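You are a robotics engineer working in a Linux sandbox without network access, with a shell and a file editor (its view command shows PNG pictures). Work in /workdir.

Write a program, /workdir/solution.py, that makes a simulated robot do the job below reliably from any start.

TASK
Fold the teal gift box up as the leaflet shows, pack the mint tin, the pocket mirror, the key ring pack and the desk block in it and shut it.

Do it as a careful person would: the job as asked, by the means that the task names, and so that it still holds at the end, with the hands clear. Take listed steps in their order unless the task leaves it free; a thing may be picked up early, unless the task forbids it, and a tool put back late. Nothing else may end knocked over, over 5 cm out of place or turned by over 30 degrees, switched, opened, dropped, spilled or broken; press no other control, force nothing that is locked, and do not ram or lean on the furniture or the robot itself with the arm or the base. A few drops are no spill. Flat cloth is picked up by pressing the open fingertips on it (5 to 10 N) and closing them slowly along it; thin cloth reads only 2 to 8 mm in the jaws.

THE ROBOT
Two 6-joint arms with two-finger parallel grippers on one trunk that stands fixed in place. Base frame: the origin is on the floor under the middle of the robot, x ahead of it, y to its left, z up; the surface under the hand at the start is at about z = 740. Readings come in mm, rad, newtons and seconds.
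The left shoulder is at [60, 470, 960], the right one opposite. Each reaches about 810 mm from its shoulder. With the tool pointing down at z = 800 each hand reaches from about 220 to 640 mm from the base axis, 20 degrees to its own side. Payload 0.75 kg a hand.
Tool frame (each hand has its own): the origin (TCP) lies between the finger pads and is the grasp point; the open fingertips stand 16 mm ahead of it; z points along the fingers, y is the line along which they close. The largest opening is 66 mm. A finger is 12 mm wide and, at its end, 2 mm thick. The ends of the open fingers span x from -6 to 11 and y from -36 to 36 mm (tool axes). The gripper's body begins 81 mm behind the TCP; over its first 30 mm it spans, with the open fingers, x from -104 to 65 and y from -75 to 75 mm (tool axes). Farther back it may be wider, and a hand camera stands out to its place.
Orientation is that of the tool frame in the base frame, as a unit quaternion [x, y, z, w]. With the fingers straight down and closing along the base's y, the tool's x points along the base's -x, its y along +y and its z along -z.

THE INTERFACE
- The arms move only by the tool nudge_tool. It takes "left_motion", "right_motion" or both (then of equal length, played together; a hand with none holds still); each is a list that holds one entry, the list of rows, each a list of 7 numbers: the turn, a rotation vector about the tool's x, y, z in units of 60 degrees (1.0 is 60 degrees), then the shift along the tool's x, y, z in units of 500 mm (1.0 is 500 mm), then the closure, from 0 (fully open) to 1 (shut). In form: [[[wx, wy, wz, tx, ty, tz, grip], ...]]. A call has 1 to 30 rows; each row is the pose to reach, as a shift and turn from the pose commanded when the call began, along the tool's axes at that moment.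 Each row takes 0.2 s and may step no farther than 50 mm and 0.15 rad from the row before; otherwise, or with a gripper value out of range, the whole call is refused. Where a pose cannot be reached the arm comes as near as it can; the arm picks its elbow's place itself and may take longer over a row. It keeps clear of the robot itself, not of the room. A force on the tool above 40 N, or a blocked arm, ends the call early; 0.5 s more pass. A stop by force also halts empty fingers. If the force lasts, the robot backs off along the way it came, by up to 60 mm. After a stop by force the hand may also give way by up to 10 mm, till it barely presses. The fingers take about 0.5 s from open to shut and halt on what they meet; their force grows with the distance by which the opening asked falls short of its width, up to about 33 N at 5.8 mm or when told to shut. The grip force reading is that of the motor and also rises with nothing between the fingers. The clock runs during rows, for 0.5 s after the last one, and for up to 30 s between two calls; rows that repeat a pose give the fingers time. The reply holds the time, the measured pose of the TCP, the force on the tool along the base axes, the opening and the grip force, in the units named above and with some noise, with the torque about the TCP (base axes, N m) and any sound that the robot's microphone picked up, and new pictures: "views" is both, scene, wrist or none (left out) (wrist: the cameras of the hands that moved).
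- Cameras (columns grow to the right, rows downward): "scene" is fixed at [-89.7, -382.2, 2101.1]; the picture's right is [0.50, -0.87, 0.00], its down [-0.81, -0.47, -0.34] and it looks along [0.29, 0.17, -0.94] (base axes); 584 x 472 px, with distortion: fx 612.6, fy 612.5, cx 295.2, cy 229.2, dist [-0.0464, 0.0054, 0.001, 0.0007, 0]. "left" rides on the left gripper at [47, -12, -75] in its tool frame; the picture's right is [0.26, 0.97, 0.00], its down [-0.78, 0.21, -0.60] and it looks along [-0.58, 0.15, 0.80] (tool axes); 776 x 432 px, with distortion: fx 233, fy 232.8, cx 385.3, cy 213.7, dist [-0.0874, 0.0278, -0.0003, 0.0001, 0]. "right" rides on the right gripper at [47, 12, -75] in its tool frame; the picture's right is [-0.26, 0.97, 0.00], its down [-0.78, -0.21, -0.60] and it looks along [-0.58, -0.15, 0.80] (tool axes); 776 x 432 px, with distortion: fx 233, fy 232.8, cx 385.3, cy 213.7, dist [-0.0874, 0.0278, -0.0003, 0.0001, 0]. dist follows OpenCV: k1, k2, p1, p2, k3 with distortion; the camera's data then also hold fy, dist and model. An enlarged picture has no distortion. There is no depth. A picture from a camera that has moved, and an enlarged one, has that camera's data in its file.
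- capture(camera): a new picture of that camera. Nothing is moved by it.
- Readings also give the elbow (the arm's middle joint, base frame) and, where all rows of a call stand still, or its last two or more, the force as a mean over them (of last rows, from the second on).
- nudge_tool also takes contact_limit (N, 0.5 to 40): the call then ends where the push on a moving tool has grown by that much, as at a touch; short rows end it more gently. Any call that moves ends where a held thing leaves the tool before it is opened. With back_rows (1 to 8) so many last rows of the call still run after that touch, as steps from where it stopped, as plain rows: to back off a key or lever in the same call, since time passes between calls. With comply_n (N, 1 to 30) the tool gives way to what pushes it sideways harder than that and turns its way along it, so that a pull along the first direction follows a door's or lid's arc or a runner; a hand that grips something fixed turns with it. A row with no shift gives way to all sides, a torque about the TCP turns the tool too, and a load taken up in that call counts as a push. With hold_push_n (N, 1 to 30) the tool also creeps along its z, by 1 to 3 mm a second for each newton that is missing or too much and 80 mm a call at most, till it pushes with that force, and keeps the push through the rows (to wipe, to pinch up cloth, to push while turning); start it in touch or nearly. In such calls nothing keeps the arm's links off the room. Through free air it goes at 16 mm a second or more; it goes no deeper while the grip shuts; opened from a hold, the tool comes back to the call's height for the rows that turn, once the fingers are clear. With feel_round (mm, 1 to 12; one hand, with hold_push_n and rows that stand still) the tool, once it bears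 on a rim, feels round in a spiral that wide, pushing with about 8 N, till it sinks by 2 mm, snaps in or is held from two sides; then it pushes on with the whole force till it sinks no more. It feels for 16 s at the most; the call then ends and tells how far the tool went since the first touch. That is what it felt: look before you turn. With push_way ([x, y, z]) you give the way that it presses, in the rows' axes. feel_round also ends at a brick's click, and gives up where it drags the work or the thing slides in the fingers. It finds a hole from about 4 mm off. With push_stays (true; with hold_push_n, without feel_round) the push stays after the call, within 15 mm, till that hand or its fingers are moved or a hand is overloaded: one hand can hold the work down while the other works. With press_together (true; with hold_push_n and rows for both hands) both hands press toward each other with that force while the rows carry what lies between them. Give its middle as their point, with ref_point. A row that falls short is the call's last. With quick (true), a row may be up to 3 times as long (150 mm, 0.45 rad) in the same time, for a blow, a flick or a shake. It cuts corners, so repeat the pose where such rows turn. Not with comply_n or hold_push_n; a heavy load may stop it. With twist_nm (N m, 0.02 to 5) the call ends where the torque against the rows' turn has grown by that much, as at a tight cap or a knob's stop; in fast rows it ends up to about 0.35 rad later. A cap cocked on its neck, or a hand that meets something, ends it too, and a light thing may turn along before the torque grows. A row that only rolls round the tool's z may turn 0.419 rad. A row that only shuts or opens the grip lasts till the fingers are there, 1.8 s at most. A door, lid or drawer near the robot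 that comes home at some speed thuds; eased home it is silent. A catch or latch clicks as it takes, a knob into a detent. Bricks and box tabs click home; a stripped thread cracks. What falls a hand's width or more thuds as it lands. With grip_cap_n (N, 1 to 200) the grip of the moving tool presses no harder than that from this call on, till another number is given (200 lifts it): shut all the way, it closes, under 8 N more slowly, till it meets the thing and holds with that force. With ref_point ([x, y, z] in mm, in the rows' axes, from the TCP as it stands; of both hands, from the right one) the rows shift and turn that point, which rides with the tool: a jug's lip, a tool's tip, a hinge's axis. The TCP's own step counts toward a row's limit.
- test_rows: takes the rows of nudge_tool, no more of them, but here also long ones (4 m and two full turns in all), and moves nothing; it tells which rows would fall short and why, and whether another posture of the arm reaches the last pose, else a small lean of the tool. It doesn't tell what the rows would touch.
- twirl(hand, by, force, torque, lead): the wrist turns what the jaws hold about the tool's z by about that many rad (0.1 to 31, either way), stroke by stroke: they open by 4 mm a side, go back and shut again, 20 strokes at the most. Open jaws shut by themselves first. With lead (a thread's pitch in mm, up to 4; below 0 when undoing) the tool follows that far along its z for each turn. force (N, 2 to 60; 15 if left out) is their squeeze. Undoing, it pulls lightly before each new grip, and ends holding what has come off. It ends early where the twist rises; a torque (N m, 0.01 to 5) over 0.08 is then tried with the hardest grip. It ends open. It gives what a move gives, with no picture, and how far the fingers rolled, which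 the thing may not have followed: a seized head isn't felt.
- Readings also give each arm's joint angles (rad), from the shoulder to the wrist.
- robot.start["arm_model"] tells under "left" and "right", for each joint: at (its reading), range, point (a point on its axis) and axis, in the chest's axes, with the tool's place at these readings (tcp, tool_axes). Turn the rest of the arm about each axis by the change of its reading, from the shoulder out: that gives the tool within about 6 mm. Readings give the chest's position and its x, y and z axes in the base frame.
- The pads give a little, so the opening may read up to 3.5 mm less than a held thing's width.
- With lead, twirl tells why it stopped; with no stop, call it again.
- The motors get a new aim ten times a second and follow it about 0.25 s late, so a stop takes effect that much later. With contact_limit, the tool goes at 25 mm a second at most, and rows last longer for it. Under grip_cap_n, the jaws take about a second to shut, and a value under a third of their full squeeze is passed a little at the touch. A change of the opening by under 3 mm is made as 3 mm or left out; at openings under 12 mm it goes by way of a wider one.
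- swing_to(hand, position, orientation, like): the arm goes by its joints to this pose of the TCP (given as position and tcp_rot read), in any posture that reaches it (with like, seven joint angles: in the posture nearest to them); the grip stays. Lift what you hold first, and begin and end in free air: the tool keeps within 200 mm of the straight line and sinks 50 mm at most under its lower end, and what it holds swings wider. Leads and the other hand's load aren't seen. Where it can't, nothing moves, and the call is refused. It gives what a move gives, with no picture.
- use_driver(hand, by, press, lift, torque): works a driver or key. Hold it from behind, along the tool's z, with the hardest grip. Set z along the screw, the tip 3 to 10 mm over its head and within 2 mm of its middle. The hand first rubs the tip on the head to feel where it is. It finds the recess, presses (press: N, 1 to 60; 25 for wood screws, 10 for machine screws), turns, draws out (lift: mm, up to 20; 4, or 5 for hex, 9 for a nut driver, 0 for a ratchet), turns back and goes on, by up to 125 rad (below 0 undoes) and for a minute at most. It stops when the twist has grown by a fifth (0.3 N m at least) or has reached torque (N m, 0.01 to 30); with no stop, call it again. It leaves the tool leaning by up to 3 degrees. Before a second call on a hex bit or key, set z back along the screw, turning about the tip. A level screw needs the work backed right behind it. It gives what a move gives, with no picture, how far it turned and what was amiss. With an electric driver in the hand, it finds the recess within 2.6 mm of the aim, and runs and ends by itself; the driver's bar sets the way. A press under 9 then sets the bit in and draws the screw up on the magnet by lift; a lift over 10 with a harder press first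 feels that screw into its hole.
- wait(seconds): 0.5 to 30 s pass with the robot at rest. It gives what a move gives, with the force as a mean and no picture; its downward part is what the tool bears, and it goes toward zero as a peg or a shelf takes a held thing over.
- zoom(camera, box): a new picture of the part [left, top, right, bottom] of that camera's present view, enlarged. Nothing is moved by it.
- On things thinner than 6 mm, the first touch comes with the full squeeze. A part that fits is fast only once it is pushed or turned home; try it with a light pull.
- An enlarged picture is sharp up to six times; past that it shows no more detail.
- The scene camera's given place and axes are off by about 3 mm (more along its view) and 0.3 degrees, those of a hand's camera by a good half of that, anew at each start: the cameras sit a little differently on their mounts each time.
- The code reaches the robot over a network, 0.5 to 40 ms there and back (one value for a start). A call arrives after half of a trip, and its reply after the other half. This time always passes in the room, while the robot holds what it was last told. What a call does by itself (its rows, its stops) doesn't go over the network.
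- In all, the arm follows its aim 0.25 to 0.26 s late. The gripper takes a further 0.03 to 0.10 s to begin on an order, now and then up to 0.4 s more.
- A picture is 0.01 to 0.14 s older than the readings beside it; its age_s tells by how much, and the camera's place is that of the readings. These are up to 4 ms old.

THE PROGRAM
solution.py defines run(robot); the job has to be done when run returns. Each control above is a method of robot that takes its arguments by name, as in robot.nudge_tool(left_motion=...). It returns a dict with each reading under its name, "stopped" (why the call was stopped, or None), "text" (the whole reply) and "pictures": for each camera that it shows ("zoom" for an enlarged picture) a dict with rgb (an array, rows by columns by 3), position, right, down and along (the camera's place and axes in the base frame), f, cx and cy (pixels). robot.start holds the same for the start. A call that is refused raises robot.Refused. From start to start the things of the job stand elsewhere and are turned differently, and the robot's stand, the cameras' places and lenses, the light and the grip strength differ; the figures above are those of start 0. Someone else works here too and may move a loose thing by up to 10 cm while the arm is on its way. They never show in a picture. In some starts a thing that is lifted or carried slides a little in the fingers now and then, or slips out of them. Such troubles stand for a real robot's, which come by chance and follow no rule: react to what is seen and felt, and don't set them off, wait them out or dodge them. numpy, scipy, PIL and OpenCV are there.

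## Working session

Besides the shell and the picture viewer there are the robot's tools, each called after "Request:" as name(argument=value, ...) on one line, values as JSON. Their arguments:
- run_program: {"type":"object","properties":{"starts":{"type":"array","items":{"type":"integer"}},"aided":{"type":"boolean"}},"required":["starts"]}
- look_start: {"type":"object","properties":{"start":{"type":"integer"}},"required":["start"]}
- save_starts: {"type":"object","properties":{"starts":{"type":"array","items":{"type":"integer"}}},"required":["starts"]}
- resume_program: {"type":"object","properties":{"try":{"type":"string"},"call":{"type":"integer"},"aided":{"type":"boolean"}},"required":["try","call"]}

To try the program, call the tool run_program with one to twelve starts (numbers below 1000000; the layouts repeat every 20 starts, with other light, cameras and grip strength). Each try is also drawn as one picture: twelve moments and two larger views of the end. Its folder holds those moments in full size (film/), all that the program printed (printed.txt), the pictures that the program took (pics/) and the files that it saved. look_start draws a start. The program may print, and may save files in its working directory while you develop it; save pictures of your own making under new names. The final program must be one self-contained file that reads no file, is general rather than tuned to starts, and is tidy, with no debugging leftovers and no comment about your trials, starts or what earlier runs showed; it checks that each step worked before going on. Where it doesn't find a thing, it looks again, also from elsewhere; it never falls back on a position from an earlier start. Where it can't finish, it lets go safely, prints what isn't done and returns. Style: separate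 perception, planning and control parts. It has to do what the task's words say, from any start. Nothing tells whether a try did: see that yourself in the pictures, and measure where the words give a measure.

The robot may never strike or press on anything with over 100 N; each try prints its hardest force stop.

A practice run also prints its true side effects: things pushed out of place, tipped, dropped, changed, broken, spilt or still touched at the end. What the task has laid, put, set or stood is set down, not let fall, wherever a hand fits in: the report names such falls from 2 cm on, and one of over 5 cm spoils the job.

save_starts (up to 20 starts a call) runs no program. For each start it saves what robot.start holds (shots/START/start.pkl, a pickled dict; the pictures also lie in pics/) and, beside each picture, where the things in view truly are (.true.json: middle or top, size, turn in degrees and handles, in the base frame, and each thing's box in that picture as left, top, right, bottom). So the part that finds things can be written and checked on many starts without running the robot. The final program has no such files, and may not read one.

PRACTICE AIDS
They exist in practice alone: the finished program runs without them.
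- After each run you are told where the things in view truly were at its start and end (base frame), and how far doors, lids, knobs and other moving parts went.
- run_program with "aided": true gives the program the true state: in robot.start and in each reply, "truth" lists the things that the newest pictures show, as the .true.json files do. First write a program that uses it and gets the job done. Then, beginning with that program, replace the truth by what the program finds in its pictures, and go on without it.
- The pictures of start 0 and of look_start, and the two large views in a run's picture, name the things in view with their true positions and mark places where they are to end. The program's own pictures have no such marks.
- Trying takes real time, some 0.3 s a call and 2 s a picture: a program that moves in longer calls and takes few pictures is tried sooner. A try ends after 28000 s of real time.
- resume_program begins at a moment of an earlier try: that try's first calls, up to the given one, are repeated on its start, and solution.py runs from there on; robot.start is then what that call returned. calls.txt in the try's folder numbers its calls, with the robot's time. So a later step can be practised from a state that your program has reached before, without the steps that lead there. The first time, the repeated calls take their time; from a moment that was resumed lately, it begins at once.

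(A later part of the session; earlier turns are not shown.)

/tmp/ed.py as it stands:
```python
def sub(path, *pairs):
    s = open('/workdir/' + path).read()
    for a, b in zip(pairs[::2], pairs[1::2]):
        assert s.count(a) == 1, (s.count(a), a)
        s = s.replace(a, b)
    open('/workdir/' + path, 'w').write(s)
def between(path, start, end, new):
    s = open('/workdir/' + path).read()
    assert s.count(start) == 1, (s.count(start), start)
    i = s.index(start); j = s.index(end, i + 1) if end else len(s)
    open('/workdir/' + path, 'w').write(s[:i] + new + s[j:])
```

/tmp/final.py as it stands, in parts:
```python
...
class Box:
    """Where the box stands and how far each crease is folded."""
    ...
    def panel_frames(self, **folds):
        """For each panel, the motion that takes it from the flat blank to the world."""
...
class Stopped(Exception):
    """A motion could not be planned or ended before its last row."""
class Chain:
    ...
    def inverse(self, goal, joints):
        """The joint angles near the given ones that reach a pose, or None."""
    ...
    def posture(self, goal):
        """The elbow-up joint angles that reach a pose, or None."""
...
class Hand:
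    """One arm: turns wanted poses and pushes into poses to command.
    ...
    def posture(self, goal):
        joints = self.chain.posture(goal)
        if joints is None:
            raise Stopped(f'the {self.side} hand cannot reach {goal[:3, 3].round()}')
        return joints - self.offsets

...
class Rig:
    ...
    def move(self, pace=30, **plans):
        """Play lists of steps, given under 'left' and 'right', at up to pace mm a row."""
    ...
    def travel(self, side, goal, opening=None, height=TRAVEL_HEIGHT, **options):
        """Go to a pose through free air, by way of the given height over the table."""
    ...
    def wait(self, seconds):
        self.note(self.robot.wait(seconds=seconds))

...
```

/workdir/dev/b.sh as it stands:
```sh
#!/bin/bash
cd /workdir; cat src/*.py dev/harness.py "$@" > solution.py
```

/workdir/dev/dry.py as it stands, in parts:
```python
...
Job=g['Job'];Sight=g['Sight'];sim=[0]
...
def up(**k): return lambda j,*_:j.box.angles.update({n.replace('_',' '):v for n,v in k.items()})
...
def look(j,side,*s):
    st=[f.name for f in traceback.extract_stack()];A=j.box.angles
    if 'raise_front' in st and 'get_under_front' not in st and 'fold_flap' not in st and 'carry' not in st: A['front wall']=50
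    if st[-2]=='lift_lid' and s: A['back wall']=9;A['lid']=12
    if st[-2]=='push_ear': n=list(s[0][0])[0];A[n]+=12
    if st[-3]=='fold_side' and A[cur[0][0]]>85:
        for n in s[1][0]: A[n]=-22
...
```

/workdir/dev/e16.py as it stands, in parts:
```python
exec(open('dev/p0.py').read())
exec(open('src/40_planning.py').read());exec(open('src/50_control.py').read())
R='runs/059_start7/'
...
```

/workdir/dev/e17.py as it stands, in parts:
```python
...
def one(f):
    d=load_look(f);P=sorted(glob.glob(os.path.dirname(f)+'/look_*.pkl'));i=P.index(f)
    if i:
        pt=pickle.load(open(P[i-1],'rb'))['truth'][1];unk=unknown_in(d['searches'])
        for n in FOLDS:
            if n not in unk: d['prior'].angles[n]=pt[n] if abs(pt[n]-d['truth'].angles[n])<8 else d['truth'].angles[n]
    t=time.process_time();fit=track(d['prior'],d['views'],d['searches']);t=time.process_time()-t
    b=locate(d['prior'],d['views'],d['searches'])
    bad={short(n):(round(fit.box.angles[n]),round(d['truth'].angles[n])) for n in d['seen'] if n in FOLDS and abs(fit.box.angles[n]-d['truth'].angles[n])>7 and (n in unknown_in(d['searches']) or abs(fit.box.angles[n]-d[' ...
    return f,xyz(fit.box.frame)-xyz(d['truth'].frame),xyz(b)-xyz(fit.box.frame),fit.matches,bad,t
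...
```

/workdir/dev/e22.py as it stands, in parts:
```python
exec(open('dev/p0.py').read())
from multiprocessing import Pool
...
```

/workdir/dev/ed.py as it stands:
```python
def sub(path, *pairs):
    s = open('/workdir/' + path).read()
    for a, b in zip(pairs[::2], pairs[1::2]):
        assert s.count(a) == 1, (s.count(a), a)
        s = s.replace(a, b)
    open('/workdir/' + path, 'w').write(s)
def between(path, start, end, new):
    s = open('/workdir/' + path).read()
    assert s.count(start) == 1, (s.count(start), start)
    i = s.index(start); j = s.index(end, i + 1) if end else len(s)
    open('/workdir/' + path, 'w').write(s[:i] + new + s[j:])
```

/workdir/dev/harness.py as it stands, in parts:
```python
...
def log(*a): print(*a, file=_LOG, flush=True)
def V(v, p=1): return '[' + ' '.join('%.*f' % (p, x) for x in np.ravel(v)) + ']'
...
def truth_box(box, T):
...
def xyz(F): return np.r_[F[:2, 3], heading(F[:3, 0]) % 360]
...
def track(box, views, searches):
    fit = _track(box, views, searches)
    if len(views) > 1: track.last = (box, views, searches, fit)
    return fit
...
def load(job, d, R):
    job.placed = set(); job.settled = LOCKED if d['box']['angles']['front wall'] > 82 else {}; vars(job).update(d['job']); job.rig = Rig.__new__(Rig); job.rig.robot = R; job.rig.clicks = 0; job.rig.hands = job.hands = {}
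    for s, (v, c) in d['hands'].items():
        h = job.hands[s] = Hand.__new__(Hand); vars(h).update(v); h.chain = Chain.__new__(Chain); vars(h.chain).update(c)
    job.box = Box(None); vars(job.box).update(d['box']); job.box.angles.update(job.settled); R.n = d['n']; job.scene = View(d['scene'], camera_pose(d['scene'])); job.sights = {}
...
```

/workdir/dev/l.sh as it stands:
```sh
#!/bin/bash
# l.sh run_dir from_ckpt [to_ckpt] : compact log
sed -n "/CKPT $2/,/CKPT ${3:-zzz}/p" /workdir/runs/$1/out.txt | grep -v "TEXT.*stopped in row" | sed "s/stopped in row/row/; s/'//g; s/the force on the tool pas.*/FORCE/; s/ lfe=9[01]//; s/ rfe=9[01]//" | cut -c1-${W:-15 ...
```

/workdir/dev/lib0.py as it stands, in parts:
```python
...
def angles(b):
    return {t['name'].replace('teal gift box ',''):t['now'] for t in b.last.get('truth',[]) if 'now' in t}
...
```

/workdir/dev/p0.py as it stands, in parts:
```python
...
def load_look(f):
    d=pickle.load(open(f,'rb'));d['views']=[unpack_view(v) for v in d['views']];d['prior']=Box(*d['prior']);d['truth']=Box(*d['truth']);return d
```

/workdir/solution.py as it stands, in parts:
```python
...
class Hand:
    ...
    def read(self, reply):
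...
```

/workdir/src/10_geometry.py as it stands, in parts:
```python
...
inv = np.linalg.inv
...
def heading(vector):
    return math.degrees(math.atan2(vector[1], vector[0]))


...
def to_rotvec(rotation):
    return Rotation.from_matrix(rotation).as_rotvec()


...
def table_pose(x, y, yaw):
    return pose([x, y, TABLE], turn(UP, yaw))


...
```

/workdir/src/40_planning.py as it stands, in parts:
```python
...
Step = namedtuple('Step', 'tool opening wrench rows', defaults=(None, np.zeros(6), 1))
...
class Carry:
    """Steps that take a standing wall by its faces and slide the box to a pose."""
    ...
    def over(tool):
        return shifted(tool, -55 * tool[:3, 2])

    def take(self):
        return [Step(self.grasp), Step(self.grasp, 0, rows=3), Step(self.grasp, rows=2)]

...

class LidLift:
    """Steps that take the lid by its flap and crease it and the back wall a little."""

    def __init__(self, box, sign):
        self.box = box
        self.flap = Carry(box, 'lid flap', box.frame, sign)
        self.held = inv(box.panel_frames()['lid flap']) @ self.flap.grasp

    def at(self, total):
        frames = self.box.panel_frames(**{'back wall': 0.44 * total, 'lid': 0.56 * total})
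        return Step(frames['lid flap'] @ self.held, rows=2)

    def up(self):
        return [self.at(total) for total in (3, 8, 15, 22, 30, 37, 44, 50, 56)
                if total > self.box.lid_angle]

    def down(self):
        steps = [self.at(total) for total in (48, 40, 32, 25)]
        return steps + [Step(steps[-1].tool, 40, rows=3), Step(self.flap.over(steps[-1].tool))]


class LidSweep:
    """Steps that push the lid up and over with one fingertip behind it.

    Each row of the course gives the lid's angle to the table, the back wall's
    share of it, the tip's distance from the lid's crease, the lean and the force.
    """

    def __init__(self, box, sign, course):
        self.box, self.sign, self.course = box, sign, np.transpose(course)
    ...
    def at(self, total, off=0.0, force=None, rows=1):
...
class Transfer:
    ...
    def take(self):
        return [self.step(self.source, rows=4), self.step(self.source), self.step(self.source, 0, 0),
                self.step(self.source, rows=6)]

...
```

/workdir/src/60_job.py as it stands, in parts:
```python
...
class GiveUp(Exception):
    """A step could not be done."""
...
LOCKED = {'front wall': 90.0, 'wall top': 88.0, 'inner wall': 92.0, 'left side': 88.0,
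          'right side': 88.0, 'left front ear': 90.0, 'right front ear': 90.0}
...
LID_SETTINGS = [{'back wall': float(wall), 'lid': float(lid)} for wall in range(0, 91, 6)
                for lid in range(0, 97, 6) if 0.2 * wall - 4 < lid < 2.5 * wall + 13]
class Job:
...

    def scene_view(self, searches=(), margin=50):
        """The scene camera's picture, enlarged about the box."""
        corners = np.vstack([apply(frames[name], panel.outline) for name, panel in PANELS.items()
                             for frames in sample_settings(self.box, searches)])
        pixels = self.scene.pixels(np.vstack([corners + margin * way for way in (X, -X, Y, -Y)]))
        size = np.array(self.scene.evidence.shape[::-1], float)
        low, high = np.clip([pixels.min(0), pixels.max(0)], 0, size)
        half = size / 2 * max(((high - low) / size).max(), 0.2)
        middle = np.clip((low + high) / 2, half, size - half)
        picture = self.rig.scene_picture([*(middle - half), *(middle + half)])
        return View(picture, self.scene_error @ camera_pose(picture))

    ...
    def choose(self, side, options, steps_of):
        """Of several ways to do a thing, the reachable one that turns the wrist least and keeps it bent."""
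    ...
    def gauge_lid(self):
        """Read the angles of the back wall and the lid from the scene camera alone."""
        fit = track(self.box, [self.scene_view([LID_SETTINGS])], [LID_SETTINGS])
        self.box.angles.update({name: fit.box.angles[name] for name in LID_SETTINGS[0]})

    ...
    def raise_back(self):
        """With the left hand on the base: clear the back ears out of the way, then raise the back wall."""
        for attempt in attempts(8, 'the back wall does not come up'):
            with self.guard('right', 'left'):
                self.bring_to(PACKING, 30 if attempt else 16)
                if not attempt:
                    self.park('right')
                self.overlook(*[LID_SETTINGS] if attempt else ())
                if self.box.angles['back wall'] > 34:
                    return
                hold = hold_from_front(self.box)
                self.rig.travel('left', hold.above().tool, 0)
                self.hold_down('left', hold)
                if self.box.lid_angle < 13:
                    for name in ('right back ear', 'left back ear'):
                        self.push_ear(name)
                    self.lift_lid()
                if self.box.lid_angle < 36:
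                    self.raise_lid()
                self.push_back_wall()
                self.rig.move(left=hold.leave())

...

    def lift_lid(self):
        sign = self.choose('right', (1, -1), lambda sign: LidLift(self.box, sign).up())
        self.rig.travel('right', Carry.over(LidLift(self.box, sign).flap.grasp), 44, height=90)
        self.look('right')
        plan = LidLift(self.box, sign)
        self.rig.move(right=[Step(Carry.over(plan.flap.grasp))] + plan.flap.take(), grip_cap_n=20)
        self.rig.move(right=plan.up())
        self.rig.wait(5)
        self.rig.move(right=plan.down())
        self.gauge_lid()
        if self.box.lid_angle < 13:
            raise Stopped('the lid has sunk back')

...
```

```bash
cd /workdir; cat > dev/x1.py <<'E'

def peek(job, tag):
    R = job.rig.robot; R.truth = {}
    job.scene_view([LID_SETTINGS]); tb = truth_box(job.box, R.truth); h = job.hands['right']
    log('   ', tag, 'bw%s %.1f l%s %.1f lf%s %.1f' % sum([('' if n in R.truth else '?', tb.angles[n]) for n in ('back wall', 'lid', 'lid flap')], ()), V(xyz(tb.frame)), 'e' + V(h.miss), 'F' + V(h.force, 0), 'w%.1f' % h.width)
def x_lift(self):
    sign = self.choose('right', (1, -1), lambda sign: LidLift(self.box, sign).up())
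    self.rig.travel('right', Carry.over(LidLift(self.box, sign).flap.grasp), 44, height=90)
    self.look('right'); peek(self, 'before lf=%.0f' % self.box.angles['lid flap'])
    plan = LidLift(self.box, sign)
    self.rig.move(right=[Step(Carry.over(plan.flap.grasp))] + plan.flap.take(), grip_cap_n=20); peek(self, 'taken')
    U = plan.up()
    for i in range(0, len(U), 3): self.rig.move(right=U[i:i + 3]); peek(self, 'up')
    self.rig.wait(5); peek(self, 'held')
    D = plan.down()
    for i in range(0, len(D), 2): self.rig.move(right=D[i:i + 2]); peek(self, 'down')
    self.gauge_lid(); log('    gauge', self.box.angles['back wall'], self.box.angles['lid'])
    x_lift.n = getattr(x_lift, 'n', 0) + 1
    if x_lift.n >= 2: raise GiveUp('enough')
    raise Stopped('again')
Job.lift_lid = x_lift
E
dev/b.sh dev/x1.py; python3 dev/dry.py runs/072_start122/ck_crease_lid_flaps.pkl 2>&1 | tail -4; cat dev/dry.py | head -50
```

```text
runs/072_start122/ck_crease_lid_flaps.pkl sim 297 ['resumed /workdir/runs/072_start122/ck_crease_lid_flaps.pkl\n', '    before lf=71 bw? -0.2 l? -0.1 lf? 71.3 [328.0 -124.0 190.0] e[0.0 0.0 0.0] F[-1 1 -2] w44.0\n', '    taken bw? -0.2 l? -0.1 lf? 71.3 [328.0 -124.0 190.0] e[0.0 0.0 0.0] F[-1 1 -2] w0.0\n', '    up bw? -0.2 l? -0.1 lf? 71.3 [328.0 -124.0 190.0] e[0.0 0.0 0.0] F[-1 1 -2] w0.0\n']
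# kinematic dry run of solution.py with a toy world.  usage: dry.py START | runs/NNN/ck_x.pkl
import sys,pickle,os,json,traceback,numpy as np
arg=sys.argv[1];ck=None if arg.isdigit() else os.path.abspath(arg);os.makedirs('/tmp/dry',exist_ok=True);os.chdir('/tmp/dry')
g={'DRY':ck};exec(open('/workdir/solution.py').read(),g);s0=arg if not ck else str(int(ck.split('start')[1].split('/')[0])%20)
start=pickle.load(open(f'/workdir/shots/{s0}/start.pkl','rb'));T={t['name']:t for t in json.load(open(f'/workdir/shots/{s0}/pics/000_scene.true.json'))['things']}
if ck: start['time_s']=1
Job=g['Job'];Sight=g['Sight'];sim=[0]
class R:
    Refused=KeyError
    def __getattr__(s,n):
        def f(**k):
            for key in ('left_motion','right_motion'):
                if key in k: rows=np.array(k[key][0]);assert len(rows)<=30 and np.isfinite(rows).all()
            sim[0]+=k.get('seconds',0)+(len(rows)*.2+.5 if n=='nudge_tool' else 0)
            return {'stopped':None,'text':'','pictures':{},'time_s':sim[0]}
        return f
r=R();r.start=start;held=[None];lo={}
def note(s,r):
    for h in s.hands.values(): h.joints=h.aim;h.reading=h.chain.forward(h.aim);h.width=h.opening if h.opening>0 or not held[0] else held[0]
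    return r
g['Rig'].note=note
def after(name,f):
    o=getattr(Job,name)
    def w(j,*a,**k):
        x=o(j,*a,**k);f(j,*a);return x
    w.__name__=name;setattr(Job,name,w)
cur=[None];o_ff=Job.fold_flap
def ff(j,names,*a,**k): cur[0]=names;return o_ff(j,names,*a,**k)
Job.fold_flap=ff
def setf(a): return lambda j,*_:j.box.angles.update({cur[0][-1]:a})
after('pry',setf(36));after('pinch_and_roll',setf(78));after('fold_over',setf(90))
def up(**k): return lambda j,*_:j.box.angles.update({n.replace('_',' '):v for n,v in k.items()})
after('press_tabs',up(front_wall=90,wall_top=84,inner_wall=95));after('push_back_wall',up(back_wall=47,lid=25));after('sweep_shut',up(back_wall=90,lid=90))
def look(j,side,*s):
    st=[f.name for f in traceback.extract_stack()];A=j.box.angles
    if 'raise_front' in st and 'get_under_front' not in st and 'fold_flap' not in st and 'carry' not in st: A['front wall']=50
    if st[-2]=='lift_lid' and s: A['back wall']=9;A['lid']=12
    if st[-2]=='push_ear': n=list(s[0][0])[0];A[n]+=12
    if st[-3]=='fold_side' and A[cur[0][0]]>85:
        for n in s[1][0]: A[n]=-22
Job.look=look
def gauge(j): j.box.angles.update({'back wall':9,'lid':12} if j.box.lid_angle<5 else {'back wall':20,'lid':28})
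Job.gauge_lid=gauge
def find_blank(j):
    j.box.frame=g['table_pose'](*T['teal gift box']['centre'][:2],T['teal gift box']['yaw'])
    for side,other in (('right','left'),('left','right')):
        j.park(other)
        for p in g['calibration_poses'](side,j.box):
            with j.guard(side): j.rig.travel(side,p,66,height=0)
Job.find_blank=find_blank
```

```bash
cd /workdir; tail -3 /tmp/dry/out.txt | cut -c1-150; grep -n "CKPT crease" runs/072_start122/out.txt
```

```text
CKPT shut call 735 t 297 wall 3 cpu 4
DONE
end wall 3
74:CKPT crease_lid_flaps call 609 t 1234 wall 2985 cpu 83
```

```bash
cd /workdir; cat >> dev/x1.py <<'E'
def x_stop(self): raise GiveUp('enough')
Job.raise_lid = x_stop
E
dev/b.sh dev/x1.py; python3 -c "import ast;ast.parse(open('solution.py').read())" && echo ok
```

```text
ok
```

Request:
resume_program(try="072_start122", call=609, aided=true)

```text
start 122: the program ran to its end; ended at 1349 s after 68 calls; force stops 1, the hardest at 40 N; side effects: gift box is still touched; picture: runs/073_start122/film.png
truly, at the start (base frame, mm): teal gift box middle [350.0, -127.0, 741.0], turned 167.0 degrees; mint tin middle [372.0, 222.0, 752.0], turned -30.0 degrees; teal gift box inside top [350.0, -129.0, 743.0], turned 167.0 degrees; pocket mirror middle [496.0, 267.0, 752.0], turned -13.0 degrees; key ring pack middle [425.0, 309.0, 752.0], turned -36.0 degrees; desk block middle [440.0, 179.0, 752.0], turned -37.0 degrees; teal gift box right side middle [231.0, -100.0, 741.0], turned to 0.0 degrees (shut 90.0, open 0.0); teal gift box right front ear middle [260.0, 24.0, 741.0], turned to -0.0 degrees (shut 90.0, open 0.0); teal gift box front wall middle [378.0, -3.0, 741.0], turned to -0.0 degrees (shut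 90.0, open 0.0); teal gift box wall top middle [385.0, 24.0, 741.0], turned to -0.0 degrees (shut 90.0, open 0.0); teal gift box inner wall middle [391.0, 51.0, 741.0], turned to 0.0 degrees (shut 90.0, open 0.0); order tray middle [434.0, 244.0, 744.0], turned -33.0 degrees; teal gift box right back ear middle [203.0, -223.0, 741.0], turned to 0.0 degrees (shut 90.0, open 0.0); teal gift box back wall middle [322.0, -251.0, 741.0], turned to -0.0 degrees (shut 90.0, open 0.0); teal gift box left side middle [469.0, -154.0, 741.0], turned to 0.0 degrees (shut 90.0, open 0.0); teal gift box left front ear middle [497.0, -30.0, 741.0], turned to -0.0 degrees (shut 90.0, open 0.0)
truly, at the end (base frame, mm): teal gift box middle [330.0, -124.0, 741.0], turned -170.0 degrees; mint tin middle [372.0, 222.0, 752.0], turned -30.0 degrees; teal gift box inside top [330.0, -126.0, 743.0], turned -170.0 degrees; pocket mirror middle [496.0, 267.0, 752.0], turned -13.0 degrees; key ring pack middle [425.0, 309.0, 752.0], turned -36.0 degrees; desk block middle [440.0, 179.0, 752.0], turned -37.0 degrees; teal gift box inner wall middle [314.0, -31.0, 767.0], turned to 89.0 degrees (shut 90.0, open 0.0); teal gift box front wall middle [312.0, -23.0, 767.0], turned to 89.4 degrees (shut 90.0, open 0.0); teal gift box wall top middle [313.0, -27.0, 792.0], turned to 90.1 degrees (shut 90.0, open 0.0); teal gift box right side middle [234.0, -140.0, 767.0], turned to 89.4 degrees (shut 90.0, open 0.0); teal gift box left front ear middle [380.0, -15.0, 767.0], turned to 89.6 degrees (shut 90.0, open 0.0); teal gift box lid flap middle [387.0, -458.0, 820.0], turned to 70.1 degrees (shut 90.0, open 0.0); teal gift box left side middle [425.0, -107.0, 767.0], turned to 89.2 degrees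 (shut 90.0, open 0.0); teal gift box right back ear middle [279.0, -232.0, 767.0], turned to 89.6 degrees (shut 90.0, open 0.0); teal gift box left back ear middle [414.0, -209.0, 767.0], turned to 89.4 degrees (shut 90.0, open 0.0); teal gift box lid middle [371.0, -365.0, 775.0], turned to 4.8 degrees (shut 90.0, open 0.0)
truly, parts that move: teal gift box right side turns from 90 (shut) to 0 (open) degrees: 0 at the start, 0 to 150.1 on the way, 89.4 at the end; teal gift box right front ear turns from 90 (shut) to 0 (open) degrees: -0 at the start, -45.1 to 146.4 on the way, 89.6 at the end; teal gift box front wall turns from 90 (shut) to 0 (open) degrees: -0 at the start, -0.1 to 90.6 on the way, 89.4 at the end; teal gift box wall top turns from 90 (shut) to 0 (open) degrees: -0 at the start, -0.1 to 92.9 on the way, 90.1 at the end; teal gift box inner wall turns from 90 (shut) to 0 (open) degrees: 0 at the start, 0 to 122.2 on the way, 89 at the end; teal gift box right back ear turns from 90 (shut) to 0 (open) degrees: 0 at the start, -45.1 to 157.9 on the way, 89.6 at the end; teal gift box back wall turns from 90 (shut) to 0 (open) degrees: -0 at the start, -1.3 to 0.5 on the way, 0 at the end; teal gift box left side turns from 90 (shut) to 0 (open) degrees: 0 at the start, 0 to 150.8 on the way, 89.2 at the end
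```

```bash
cd /workdir; cut -c1-150 runs/073_start122/out.txt
```

```text
resumed /workdir/runs/072_start122/ck_crease_lid_flaps.pkl
t1239 c612 r [403 -143 179] e[2.5 1.2 0.4] z-0.3 [67, 316] 
t1255 c619 l [331 -124 190] e[1.6 -0.3 0.3] z0.9 [250, 156] 
t1266 c627 r [332 -123 190] e[2.2 0.9 1.0] z0.8 [119, 174] rbe=75
t1281 c634 r [333 -123 190] e[3.3 1.3 0.5] z-0.2 [118, 196] rbe=90
t1286 c637 r [331 -122 190] e[1.5 1.7 0.2] z-1.5 [65, 188] lbe=70
t1301 c644 r [331 -122 190] e[1.6 2.1 0.2] z-1.4 [69, 185] lbe=88
t1305 c647 r [330 -124 190] e[0.9 -0.5 0.4] z-0.9 [99, 292] 
    before lf=72 bw? -0.6 l -0.0 lf 70.0 [329.1 -124.0 189.8] e[-0.7 -0.2 -1.2] F[-1 1 1] w44.0
    taken bw? 0.6 l -0.0 lf 69.8 [329.1 -124.0 189.8] e[-2.9 0.9 -1.2] F[0 0 6] w2.2
    up bw? 8.3 l 6.6 lf 71.0 [329.3 -124.0 189.9] e[-2.7 1.6 1.4] F[4 2 -3] w2.0
    up bw? 22.2 l 12.6 lf 72.4 [329.1 -124.0 189.8] e[-2.2 1.0 1.7] F[-2 0 -4] w2.0
    up bw? 32.1 l 19.0 lf 76.7 [329.3 -124.0 189.9] e[-0.8 -3.4 -1.2] F[-5 -5 0] w2.0
    held bw? 32.1 l 19.1 lf 76.7 [329.7 -124.0 190.0] e[-0.3 -2.3 -0.6] F[-5 -4 1] w2.0
    down bw? 24.6 l 12.5 lf 74.2 [330.0 -124.0 190.1] e[-0.5 -0.2 -0.2] F[5 2 -1] w2.0
    down bw? 15.1 l 7.8 lf 73.6 [330.0 -124.0 190.1] e[-0.8 0.6 -1.4] F[1 1 1] w2.0
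    down bw? -0.2 l? -0.1 lf 70.1 [330.0 -124.0 190.1] e[-0.8 -0.2 2.0] F[0 0 -3] w40.0
    gauge 8.218478208454565 6.9695701287996705
  STOP c665 ['raise_back', 'x_lift'] again
t1337 c672 l [330 -124 190] e[0.9 -0.8 0.4] z0.5 [228, 219] bw=11 l=3
FAILED enough
end wall 283
```

```bash
cd /workdir; cat > dev/e32.py <<'E'
import pickle,glob
exec(''.join(open(f).read() for f in sorted(glob.glob('src/*.py'))))
st=pickle.load(open('shots/2/start.pkl','rb')); h=Hand('right',st)
for dx,dy,dyaw in((0,0,0),(14,0,0),(-14,0,0),(0,14,0),(0,-14,0),(0,0,4),(0,0,-4),(25,15,5),(-25,-15,-5)):
  for lf in (58,70,80):
    b=Box(table_pose(328+dx,-124+dy,190+dyaw)); b.angles.update(LOCKED); b.angles['lid flap']=lf
    out=[]
    for sign in(1,-1):
        L=LidLift(b,sign); j=h.chain.posture(L.at(3).tool); last=None; js=None
        for t in range(3,100,3):
            if j is None: break
            fr=b.panel_frames(**{'back wall':0.4*t,'lid':0.6*t}); j=h.chain.inverse(fr['lid flap']@L.held,j)
            if j is not None:
                last=t
                if t==69: js=j
        out.append((last,None if js is None else js.round(1).tolist()))
    print(dx,dy,dyaw,lf,out)
print(h.chain.limits.round(2).tolist())
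E
python3 dev/e32.py
```

```text
0 0 0 58 [(30, None), (99, [0.8, 0.2, 1.8, -0.5, 1.6, 0.7])]
0 0 0 70 [(21, None), (96, [0.8, 0.3, 1.7, -0.6, 1.7, 0.8])]
0 0 0 80 [(9, None), (90, [0.9, 0.4, 1.7, -0.7, 1.8, 0.8])]
14 0 0 58 [(30, None), (99, [0.7, 0.2, 1.7, -0.5, 1.6, 0.7])]
14 0 0 70 [(21, None), (96, [0.8, 0.3, 1.7, -0.7, 1.7, 0.7])]
14 0 0 80 [(12, None), (90, [0.9, 0.4, 1.7, -0.7, 1.8, 0.8])]
-14 0 0 58 [(30, None), (99, [0.8, 0.2, 1.8, -0.5, 1.6, 0.7])]
-14 0 0 70 [(21, None), (93, [0.9, 0.3, 1.8, -0.6, 1.7, 0.8])]
-14 0 0 80 [(9, None), (90, [0.9, 0.4, 1.7, -0.7, 1.8, 0.9])]
0 14 0 58 [(27, None), (99, [0.8, 0.2, 1.7, -0.5, 1.6, 0.7])]
0 14 0 70 [(18, None), (93, [0.9, 0.3, 1.7, -0.6, 1.7, 0.8])]
0 14 0 80 [(9, None), (87, [0.9, 0.4, 1.7, -0.7, 1.8, 0.8])]
0 -14 0 58 [(30, None), (99, [0.7, 0.2, 1.8, -0.5, 1.6, 0.7])]
0 -14 0 70 [(21, None), (96, [0.8, 0.3, 1.8, -0.7, 1.7, 0.8])]
0 -14 0 80 [(12, None), (90, [0.9, 0.4, 1.8, -0.7, 1.8, 0.8])]
0 0 4 58 [(33, None), (99, [0.8, 0.2, 1.7, -0.5, 1.6, 0.6])]
0 0 4 70 [(21, None), (99, [0.8, 0.3, 1.7, -0.7, 1.7, 0.7])]
0 0 4 80 [(12, None), (93, [0.9, 0.4, 1.7, -0.8, 1.8, 0.8])]
0 0 -4 58 [(27, None), (99, [0.8, 0.2, 1.8, -0.5, 1.6, 0.8])]
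0 0 -4 70 [(18, None), (93, [0.8, 0.3, 1.7, -0.6, 1.7, 0.8])]
0 0 -4 80 [(9, None), (87, [0.9, 0.4, 1.7, -0.7, 1.8, 0.9])]
25 15 5 58 [(33, None), (99, [0.7, 0.3, 1.6, -0.6, 1.6, 0.6])]
25 15 5 70 [(21, None), (96, [0.8, 0.4, 1.6, -0.7, 1.7, 0.7])]
25 15 5 80 [(12, None), (93, [0.9, 0.5, 1.6, -0.8, 1.8, 0.7])]
-25 -15 -5 58 [(30, None), (99, [0.8, 0.1, 1.9, -0.5, 1.6, 0.8])]
-25 -15 -5 70 [(18, None), (93, [0.9, 0.2, 1.9, -0.6, 1.7, 0.9])]
-25 -15 -5 80 [(9, None), (87, [0.9, 0.3, 1.8, -0.6, 1.8, 0.9])]
[[-3.05, 3.05], [-1.82, 1.22], [0.03, 3.11], [-3.05, 3.05], [-1.83, 2.2], [-3.05, 3.05]]
```

```bash
cd /workdir; python3 - <<'E'
exec(open('dev/ed.py').read())
P='src/40_planning.py'; J='src/60_job.py'
between(P,"class LidLift:","class LidSweep:",'''class LidLift:
    """Steps that take the lid by its flap and raise it to an angle, which creases it and the back wall."""

    def __init__(self, box, sign, top):
        self.box, self.top = box, top
        self.flap = Carry(box, 'lid flap', box.frame, sign)
        self.held = inv(box.panel_frames()['lid flap']) @ self.flap.grasp

    def at(self, total):
        frames = self.box.panel_frames(**{'back wall': 0.42 * total, 'lid': 0.58 * total})
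        return Step(frames['lid flap'] @ self.held, rows=2)

    def up(self):
        return [self.at(total) for total in (3, *np.linspace(8, self.top, 10)) if total > self.box.lid_angle]

    def down(self):
        steps = [self.at(share * self.top) for share in (0.88, 0.76, 0.64, 0.53, 0.43)]
        return steps + [Step(steps[-1].tool, 40, rows=3), Step(self.flap.over(steps[-1].tool))]


''')
sub(J,"                    self.lift_lid()\n","                    self.lift_lid(min(67 + 5 * attempt, 77))\n")
between(J,"    def lift_lid(self):","        self.rig.move(right=[Step(Carry.over(plan.flap.grasp))]",'''    def lift_lid(self, top):
        def plan_for(sign):
            return LidLift(self.box, sign, top)

        sign = self.choose('right', (1, -1), lambda sign: plan_for(sign).up())
        self.rig.travel('right', Carry.over(plan_for(sign).flap.grasp), 44, height=90)
        self.look('right')
        plan = plan_for(sign)
''')
E
cat > dev/x2.py <<'E'

_gl = Job.gauge_lid
def dev_gauge(self):
    R = self.rig.robot; R.truth = {}; _gl(self); tb = truth_box(self.box, R.truth)
    log('  c%d gauge' % R.n, V([self.box.angles[n] for n in ('back wall', 'lid')], 0), 'true', V([tb.angles[n] for n in ('back wall', 'lid', 'lid flap')], 0), 'lid' in R.truth)
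Job.gauge_lid = dev_gauge
E
cat > dev/x3.py <<'E'

_ll = Job.lift_lid
def dev_ll(self, top):
    _ll(self, top)
    if top < 77: _ll(self, 77)
Job.lift_lid = dev_ll
def x_stop(self): raise GiveUp('enough')
Job.pack = x_stop
E
dev/b.sh dev/x2.py; python3 dev/dry.py 3 | tail -2; awk 'length>112{print FILENAME":"FNR}' src/*.py
```

```text
3 sim 962 ['\n', 'DONE\n']
```

Request:
resume_program(try="072_start122", call=609, aided=true)

```text
start 122: the program ran to its end; ended at 1592 s after 152 calls; force stops 0; side effects: none; picture: runs/074_start122/film.png
truly, at the start (base frame, mm): teal gift box middle [350.0, -127.0, 741.0], turned 167.0 degrees; mint tin middle [372.0, 222.0, 752.0], turned -30.0 degrees; teal gift box inside top [350.0, -129.0, 743.0], turned 167.0 degrees; pocket mirror middle [496.0, 267.0, 752.0], turned -13.0 degrees; key ring pack middle [425.0, 309.0, 752.0], turned -36.0 degrees; desk block middle [440.0, 179.0, 752.0], turned -37.0 degrees; teal gift box right side middle [231.0, -100.0, 741.0], turned to 0.0 degrees (shut 90.0, open 0.0); teal gift box right front ear middle [260.0, 24.0, 741.0], turned to -0.0 degrees (shut 90.0, open 0.0); teal gift box front wall middle [378.0, -3.0, 741.0], turned to -0.0 degrees (shut 90.0, open 0.0); teal gift box wall top middle [385.0, 24.0, 741.0], turned to -0.0 degrees (shut 90.0, open 0.0); teal gift box inner wall middle [391.0, 51.0, 741.0], turned to 0.0 degrees (shut 90.0, open 0.0); order tray middle [434.0, 244.0, 744.0], turned -33.0 degrees; teal gift box right back ear middle [203.0, -223.0, 741.0], turned to 0.0 degrees (shut 90.0, open 0.0); teal gift box back wall middle [322.0, -251.0, 741.0], turned to -0.0 degrees (shut 90.0, open 0.0); teal gift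 box left side middle [469.0, -154.0, 741.0], turned to 0.0 degrees (shut 90.0, open 0.0); teal gift box left front ear middle [497.0, -30.0, 741.0], turned to -0.0 degrees (shut 90.0, open 0.0)
truly, at the end (base frame, mm): teal gift box middle [330.0, -127.0, 741.0], turned -171.0 degrees; teal gift box inside top [331.0, -129.0, 743.0], turned -171.0 degrees; teal gift box right back ear middle [278.0, -235.0, 767.0], turned to 90.4 degrees (shut 90.0, open 0.0); teal gift box back wall middle [346.0, -229.0, 767.0], turned to 87.7 degrees (shut 90.0, open 0.0); teal gift box lid middle [331.0, -134.0, 788.0], turned to 94.3 degrees (shut 90.0, open 0.0); teal gift box right lid wing middle [240.0, -146.0, 768.0], turned to 89.5 degrees (shut 90.0, open 0.0); order tray middle [433.0, 246.0, 744.0], turned -32.0 degrees; teal gift box right side middle [235.0, -143.0, 767.0], turned to 89.6 degrees (shut 90.0, open 0.0); teal gift box left lid wing middle [420.0, -117.0, 768.0], turned to 94.1 degrees (shut 90.0, open 0.0); teal gift box left side middle [426.0, -112.0, 767.0], turned to 89.6 degrees (shut 90.0, open 0.0); white printed t-shirt middle [486.0, 516.0, 764.0], its own corners (two of the hem, then the upper outer ends) [[479.0, 545.0, 741.0], [467.0, 523.0, 741.0], [509.0, 466.0, 741.0], [406.0, 532.0, 747.0]], the middle of its top edge [547.0, 516.0, 750.0], 23% lying open; teal gift box wall top middle [315.0, -30.0, 792.0], turned to 89.7 degrees (shut 90.0, open 0.0); teal gift box lid flap middle [316.0, -38.0, 764.0], turned to 85.5 degrees (shut 90.0, open 0.0); teal gift box inner wall middle [315.0, -34.0, 767.0], turned to 89.5 degrees (shut 90.0, open 0.0); teal gift box front wall middle [314.0, -27.0, 767.0], turned to 89.4 degrees (shut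 90.0, open 0.0)
truly, parts that move: teal gift box right side turns from 90 (shut) to 0 (open) degrees: 0 at the start, 0 to 89.6 on the way, 89.6 at the end; teal gift box right front ear turns from 90 (shut) to 0 (open) degrees: -0 at the start, -0 to 89.6 on the way, 89.6 at the end; teal gift box front wall turns from 90 (shut) to 0 (open) degrees: -0 at the start, -0 to 90.1 on the way, 89.4 at the end; teal gift box wall top turns from 90 (shut) to 0 (open) degrees: -0 at the start, -0 to 90.2 on the way, 89.7 at the end; teal gift box inner wall turns from 90 (shut) to 0 (open) degrees: 0 at the start, 0 to 89.5 on the way, 89.5 at the end; teal gift box right back ear turns from 90 (shut) to 0 (open) degrees: 0 at the start, 0 to 156.9 on the way, 90.4 at the end; teal gift box back wall turns from 90 (shut) to 0 (open) degrees: -0 at the start, -0.8 to 90.5 on the way, 87.7 at the end; teal gift box left side turns from 90 (shut) to 0 (open) degrees: 0 at the start, 0 to 89.6 on the way, 89.6 at the end
```

```bash
cd /workdir; cut -c1-130 runs/074_start122/out.txt | sed -n '8,40p'; grep lift_lid runs/074_start122/trace.txt; python3 dev/e31.py 072 | awk '/^$/{exit}{print}' | cut -c1-100; grep -h STOP runs/072_start*/out.txt | sed 's/c[0-9]* //; s/row [0-9]*//' | cut -c1-100 | sort | uniq -c | sort -rn
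```

```text
t1305 c647 r [330 -125 190] e[0.2 -0.2 0.6] z-1.1 [99, 272] 
  c652 gauge [9 14] true [11 13 70] True
  c658 gauge [17 22] true [21 17 70] True
t1376 c668 l [331 -125 190] e[1.5 -0.3 0.7] z0.8 [183, 265] bw=35(39!) l=25(18!)
CKPT raise_back call 668 t 1376 wall 367 cpu 17
t1382 c671 l [332 -125 190] e[1.6 -0.5 0.7] z0.9 [169, 261] bw=35(39!) l=25(18!)
  c678 survey pock 0.53 [-6 -1 13] desk 0.45 [-2 1 2] mint 0.62 [-2 0 0] key  0.51 [-3 -1 1]
  c680 near pock 0.62 [-2 1 13]
t1422 c692 l [332 -125 190] e[1.6 -0.4 0.6] z1.0 [174, 263] bw=35(39!) l=25(18!)
   packed? pock 0.75 [-32 23] true [-34 24 11]  c694 near desk 0.61 [-3 1 -2]
t1451 c706 l [331 -125 190] e[1.4 -0.4 0.6] z1.0 [173, 262] bw=35(39!) l=25(18!)
   packed? pock 0.75 [-32 23] true [-34 24 11]   packed? desk 0.38 [39 32] true [37 32 11]  c708 near mint 0.57 [-4 1 2]
t1478 c720 l [331 -125 190] e[1.4 -0.0 0.6] z0.7 [181, 269] bw=36(39!) l=24(18!)
   packed? mint 0.49 [-38 -50] true [-39 -50 11]   packed? pock 0.74 [-32 23] true [-34 24 11]   packed? desk 0.39 [38 32] true [3
t1510 c734 l [332 -125 190] e[1.6 -0.1 0.6] z1.0 [175, 252] bw=35(39!) l=25(18!)
   packed? mint 0.50 [-38 -51] true [-39 -50 11]   packed? pock 0.75 [-32 23] true [-34 24 11]   packed? desk 0.39 [39 32] true [3
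CKPT pack call 734 t 1510 wall 640 cpu 50
t1516 c737 l [332 -125 190] e[1.4 0.0 0.6] z1.1 [171, 251] bw=35(39!) l=25(18!)
t1584 c759 l [333 -128 190] e[2.3 -0.8 0.4] z2.2 [147, 164] bw=88 l=94 lf=71(86!)
CKPT shut call 761 t 1592 wall 832 cpu 60
DONE
end wall 832
c645 lift_lid/travel r e[-1.0 -1.2 -2.4] F[1 0 1] w44.0 s0
c648 raise_back/lift_lid r e[-2.9 0.3 -0.7] F[0 1 6] w2.2 s19
c649 raise_back/lift_lid r e[-1.5 -1.0 -0.1] F[-3 -3 1] w2.0 s18
c651 raise_back/lift_lid r e[-0.5 -1.3 1.1] F[0 -0 -3] w40.0 s0
072.102 537 400 dx-6 td 11 | 16/56/2 23/48/9 26/48/13 17/32/0 |  > rlw=-1
072.102 550 394 dx-1 td 21 | 22/55/0 26/44/9 18/32/0 | rlw=-1 > rlw=-2
072.102 561 393 dx-2 td 24 | 25/55/0 25/44/9 24/44/13 15/31/0 | rlw=-2 > rlw=-2
072.102 574 391 dx-3 td 16 | 20/55/0 29/46/9 23/46/14 16/32/0 | rlw=-2 > rlw=-2
072.102 587 388 dx-2 td 21 | 19/55/0 26/45/9 29/44/14 18/31/0 | rlw=-2 > rlw=-2
072.102 600 386 dx+1 td 21 | 22/55/0 24/47/9 26/46/14 27/46/18 15/30/0 | rlw=-2 > rlw=6(8!)
072.102 615 387 dx+8 td 21 | 20/55/0 28/47/9 30/46/12 27/37/14 | rlw=6(8!) > rlw=31
072.108 515 402 dx-2 td 17 | 20/55/0 27/45/8 26/44/15 19/31/0 |  > rlw=3(0!)
072.108 528 400 dx-3 td 24 | 26/55/0 19/34/0 19/33/0 | rlw=3(0!) > rlw=3
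072.108 539 397 dx-1 td 27 | 25/55/1 27/45/9 27/45/15 20/32/0 | rlw=3 > rlw=4
072.108 552 396 dx+8 td 20 | 25/55/0 24/47/8 24/46/15 24/40/16 22/39/19 | rlw=4 > rlw=23(26!)
072.108 570 404 dx+4 td 16 | 19/52/1 28/40/9 26/33/16 24/31/13 | rlw=23(26!) > rlw=45
072.113 513 400 dx+0 td 19 | 21/56/1 22/45/9 24/45/15 27/44/16 20/31/0 |  > rlw=7
072.113 528 400 dx+7 td 20 | 17/55/1 27/45/8 29/44/15 28/38/19 | rlw=7 > rlw=30
072.114 528 401 dx+0 td 26 | 29/54/0 27/42/9 27/42/16 28/42/15 24/39/19 | rbe=70(74!) > rbe=70(74!) 
072.114 546 401 dx+5 td 16 | 20/52/0 30/41/9 26/35/17 26/34/11 | rbe=70(74!) rlw=17(22!) > rbe=70(74
072.115 581 400 dx+1 td 13 | 13/55/2 29/47/9 26/46/14 29/45/18 |  > rlw=5
072.115 599 401 dx+4 td 13 | 13/56/2 26/47/8 29/47/13 26/43/16 29/38/15 | rlw=5 > rlw=30
072.115 657 414 dx-2 td 20 | 27/51/0 31/41/9 20/33/12 15/31/8 | lf=24 rbe=80(75!) > wt=88(92!) iw=92
072.116 518 403 dx+5 td 24 | 19/54/0 23/45/9 26/45/15 25/44/17 24/39/18 |  > rlw=20(25!)
072.116 536 408 dx+4 td 16 | 19/52/0 24/39/8 26/35/16 26/33/14 | rlw=20(25!) > rlw=40(43!)
072.118 498 401 dx+7 td 19 | 24/54/0 29/45/8 26/44/15 25/44/16 21/38/17 |  > rlw=22(25!)
072.118 516 408 dx+5 td 18 | 24/51/0 24/39/8 25/34/14 25/32/14 | rlw=22(25!) > rlw=43
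072.119 485 399 dx+7 td 11 | 23/55/0 28/43/8 22/43/15 22/41/15 24/38/20 |  > rlw=21(25!)
072.119 501 406 dx+5 td 12 | 25/52/0 21/38/8 20/34/14 20/32/12 | rlw=21(25!) > rlw=41(44!)
072.122 499 402 dx+6 td 22 | 21/55/0 24/46/8 28/45/15 28/45/16 25/38/16 |  > rlw=22(26!)
072.122 515 408 dx+4 td 16 | 21/51/0 22/37/7 26/34/16 23/31/12 | rlw=22(26!) > rlw=42
072.128 547 403 dx-3 td 19 | 19/55/1 19/46/8 19/32/0 | lbe=67(72!) > lbe=68(72!) rlw=3(0!)
072.128 558 400 dx-2 td 22 | 22/55/0 27/46/8 18/32/0 | lbe=68(72!) rlw=3(0!) > rlw=4(0!)
072.128 569 398 dx-3 td 18 | 21/55/1 24/49/8 19/39/0 | rlw=4(0!) > lbe=68(72!) rlw=3(0!)
072.128 580 395 dx-2 td 25 | 26/55/0 27/48/8 28/47/16 20/32/0 | lbe=68(72!) rlw=3(0!) > lbe=68(72!) 
072.128 593 393 dx-2 td 29 | 32/54/0 30/47/8 27/46/15 12/31/0 | lbe=68(72!) rlw=2 > rlw=3
072.128 606 391 dx-1 td 23 | 23/55/0 27/47/8 29/47/15 15/30/0 | rlw=3 > rlw=6(4!)
072.128 619 390 dx+6 td 20 | 20/55/2 26/49/8 24/48/15 24/48/14 25/39/16 | rlw=6(4!) > lbe=68(72!) rl
072.128 637 396 dx+4 td 16 | 20/52/0 24/40/8 22/33/11 22/30/12 | lbe=68(72!) rlw=24(27!) > lbe=67(72
072.24 547 400 dx-2 td 18 | 22/55/0 24/41/8 23/41/16 17/32/0 | lbe=67(71!) > rlw=2
072.24 560 398 dx+0 td 18 | 24/55/0 26/43/9 19/43/15 25/39/16 21/39/20 | rlw=2 > rlw=20(23!)
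072.24 578 398 dx+1 td 32 | 30/52/0 25/40/9 27/35/19 21/33/12 | rlw=20(23!) > rlw=40
072.30 487 401 dx-1 td 27 | 26/54/0 27/43/9 26/43/15 19/31/0 |  > rlw=3
072.30 500 400 dx+2 td 27 | 24/54/0 25/42/8 22/41/16 24/41/16 24/38/16 | rlw=3 > rlw=24
072.30 516 402 dx+2 td 22 | 27/51/0 28/37/10 24/34/15 22/32/13 | rlw=24 > rlw=42
072.30 571 414 dx-1 td 17 | 24/49/0 26/38/9 20/33/15 22/30/12 | lf=28(25!) > 
     10   STOP ['raise_back', 'lift_lid'] the lid has sunk back
      8   STOP ['fold_flap', 'pry', 'move'] stopped in  (right hand): the force on the tool passed 
      6   STOP ['fold_flap', 'pinch_and_roll', 'move'] stopped in  (right hand): the force on the tool passe
      3   STOP ['pack', 'transfer'] the key ring pack is not in the fingers
      3   STOP ['pack', 'transfer', 'move'] stopped in  (left hand): the held thing left the tool; 
      2   STOP ['pack', 'transfer'] the mint tin is not in the fingers
      1   STOP ['pack', 'transfer'] the pocket mirror is not in the fingers
      1   STOP ['pack', 'transfer', 'travel'] stopped in  (left hand): the held thing left the tool; 
      1   STOP ['lock_front', 'double_front', 'work_front'] stopped (left hand): the held thing left the too
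      1   STOP ['fold_flap', 'fold_over', 'move'] stopped (right hand): the held thing left the tool; the co
      1   STOP ['fold_ear', 'move', 'dev_send'] stopped in  (right hand): the force on the tool passed
```

```bash
cd /workdir; grep "CKPT lock_front" runs/072_start128/out.txt runs/072_start102/out.txt; W=110 dev/l.sh 072_start128 lock_front crease_lid_flaps | sed -n '1,14p'; for d in runs/072_start*; do grep "STOP.*pry" $d/out.txt | grep -o "c[0-9]*" | head -3 | while read c; do [ "$c" != c ] && grep -B3 "^$c " $d/trace.txt | cut -c1-70 | sed 's/fold_flap.//; s/approach_flap.//; s/ r e\[[^]]*\]//' | tr '\n' '|' && echo; done; done | cut -c1-200
```

```text
runs/072_start128/out.txt:CKPT lock_front call 446 t 885 wall 2028 cpu 62
runs/072_start102/out.txt:CKPT lock_front call 450 t 862 wall 1997 cpu 60
CKPT lock_front call 446 t 885 wall 2028 cpu 62
t888 c449 r [353 -139 180] e[-4.2 0.6 -0.2] z0.6 [36, 302] iw=92(87!)
t898 c455 r [384 -135 168] e[-3.2 1.4 0.2] z-1.7 [122, 235] 
t919 c468 r [386 -136 168] e[-3.1 0.6 -0.1] z-0.8 [122, 230] llw=10(3!)
t956 c484 r [382 -135 168] e[-3.0 0.7 -0.6] z-1.2 [83, 222] llw=9
t982 c497 r [378 -133 167] e[-3.1 2.4 -0.4] z0.1 [87, 203] llw=26(31!)
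t1008 c510 r [377 -133 166] e[-2.6 3.6 -0.5] z0.7 [93, 197] llw=47(50!)
t1036 c521 r [375 -135 166] e[-3.3 2.6 -0.2] z0.2 [111, 180] llw=78
t1067 c533 r [371 -134 166] e[-3.4 4.1 -0.4] z1.0 [182, 169] lbe=68(72!) llw=92
t1070 c536 r [373 -137 165] e[-1.8 1.3 -0.4] z0.4 [47, 223] iw=92(88!) lbe=68(72!)
t1082 c542 r [403 -143 179] e[-0.4 1.0 -0.6] z-3.5 [147, 274] lbe=67(72!)
t1097 c553 r [400 -144 179] e[-1.0 0.7 -0.5] z-3.8 [157, 274] lbe=68(72!) rlw=3(0!)
t1113 c564 r [398 -145 179] e[-0.7 0.9 -0.5] z-3.6 [146, 275] rlw=4(0!)
t1128 c575 r [395 -147 178] e[-0.5 0.4 -0.7] z-3.5 [150, 277] lbe=68(72!) rlw=3(0!)
c81 pry F[3 -0 29] w62.2 s0|c82 pry F[7 1 31] w54.5 s9|c83 pry F[8 4 24] w53.2 s13|c84 pry F[0 -2 2] w43.5 s6|
c96 pry F[0 0 27] w61.0 s0|c97 pry F[6 2 28] w53.5 s9|c98 pry F[7 4 26] w52.0 s13|c99 pry F[0 -2 5] w46.2 s5|
c85 pry F[3 0 30] w61.0 s1|c86 pry F[7 3 29] w54.0 s8|c87 pry F[7 5 24] w52.5 s14|c88 pry F[-2 -0 -0] w48.5 s0|
c97 touch_down F[2 0 20] w58.3 s1|c98 pry F[-0 -2 33] w58.6 s1|c99 pry F[5 1 34] w50.0 s9|c100 pry F[-1 -1 2] w55.1 s0|
c582 pry F[-4 -3 29] w47.0 s9|c583 pry F[-4 -3 26] w46.4 s14|c585 pry F[-5 -2 29] w45.9 s18|c587 pry F[0 1 0] w38.9 s0|
c156 touch_down F[-1 -1 17] w58.0 s0|c157 pry F[0 2 24] w58.0 s1|c158 pry F[-3 -4 26] w47.6 s10|c159 pry F[-1 -0 5] w45.8 s3|
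c78 pry F[11 8 24] w55.7 s8|c79 pry F[12 8 26] w55.3 s15|c81 pry F[11 7 25] w54.7 s15|c83 pry F[-1 -1 1] w51.8 s0|
c161 pry F[-1 2 28] w62.8 s0|c162 pry F[-4 -2 26] w50.2 s9|c163 pry F[-2 -3 24] w49.8 s16|c165 pry F[2 2 2] w44.3 s0|
```

```bash
cd /workdir; cat > dev/e33.py <<'E'
exec(open('dev/p0.py').read())
import re
for d in sorted(glob.glob('runs/070_start*')+glob.glob('runs/072_start*')):
    out=[]
    for f in sorted(glob.glob(d+'/look_*.pkl')):
        r=pickle.load(open(f,'rb')); A=r['truth'][1]; F=r['truth'][0]
        if r['side']!='right' or A['left lid wing']<85 or A['right lid wing']>4.5 or A['front wall']<80 or F[0,3]<380 or abs(heading(-F[:3,0]))>5: continue
        L=load_look(f); v=L['views'][0]
        if v.eye[0,3]>380: continue
        if len(out)<2:
            v.slack=np.repeat((4,2.),3)
            fit=track(L['prior'],L['views'],L['searches'])
            e=fit.eyes[0]@inv(v.eye); rv=np.degrees(to_rotvec(e[:3,:3]))
            out.append('roll%+.1f z%+.1f'%(rv[1],(fit.eyes[0]-v.eye)[2,3]))
        else: out.append('.')
    print(d[5:],'flat looks',len(out),*out[:2])
E
time python3 dev/e33.py | sort -k4 -n
```

```text
070_start26 flat looks 1 roll-0.2 z+1.1
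070_start27 flat looks 1 roll-0.5 z-1.2
070_start32 flat looks 1 roll-0.4 z+0.3
070_start33 flat looks 1 roll-0.2 z+1.6
070_start40 flat looks 1 roll-0.2 z-0.3
070_start41 flat looks 1 roll-0.4 z-1.8
070_start56 flat looks 1 roll-0.3 z-4.0
072_start113 flat looks 1 roll-0.3 z-2.5
072_start114 flat looks 1 roll-0.2 z+2.1
072_start115 flat looks 1 roll-0.4 z-2.6
072_start116 flat looks 1 roll+0.2 z+1.0
072_start118 flat looks 1 roll-0.2 z+2.2
072_start119 flat looks 1 roll-0.4 z+2.0
072_start122 flat looks 1 roll-0.1 z-1.3
070_start29 flat looks 2 roll+0.1 z+0.6 roll+0.2 z+0.7
070_start43 flat looks 2 roll-0.2 z-0.5 roll-0.4 z-3.8
072_start24 flat looks 2 roll-0.8 z-5.5 roll-0.5 z-4.6
072_start30 flat looks 2 roll-0.1 z+0.3 roll-0.1 z-0.0
070_start37 flat looks 3 roll-0.0 z+1.1 roll-0.0 z+0.9
072_start108 flat looks 4 roll-0.1 z-1.1 roll-0.2 z-1.4
072_start102 flat looks 6 roll-0.3 z-1.1 roll-0.6 z-2.3
070_start24 flat looks 7 roll-0.8 z-5.0 roll-0.6 z-4.3
072_start128 flat looks 7 roll-0.2 z-4.1 roll-0.0 z-3.8
070_start30 flat looks 8 roll-0.2 z-1.0 roll-0.1 z-0.4
real	0m32.759s
user	0m30.832s
sys	0m0.889s
```

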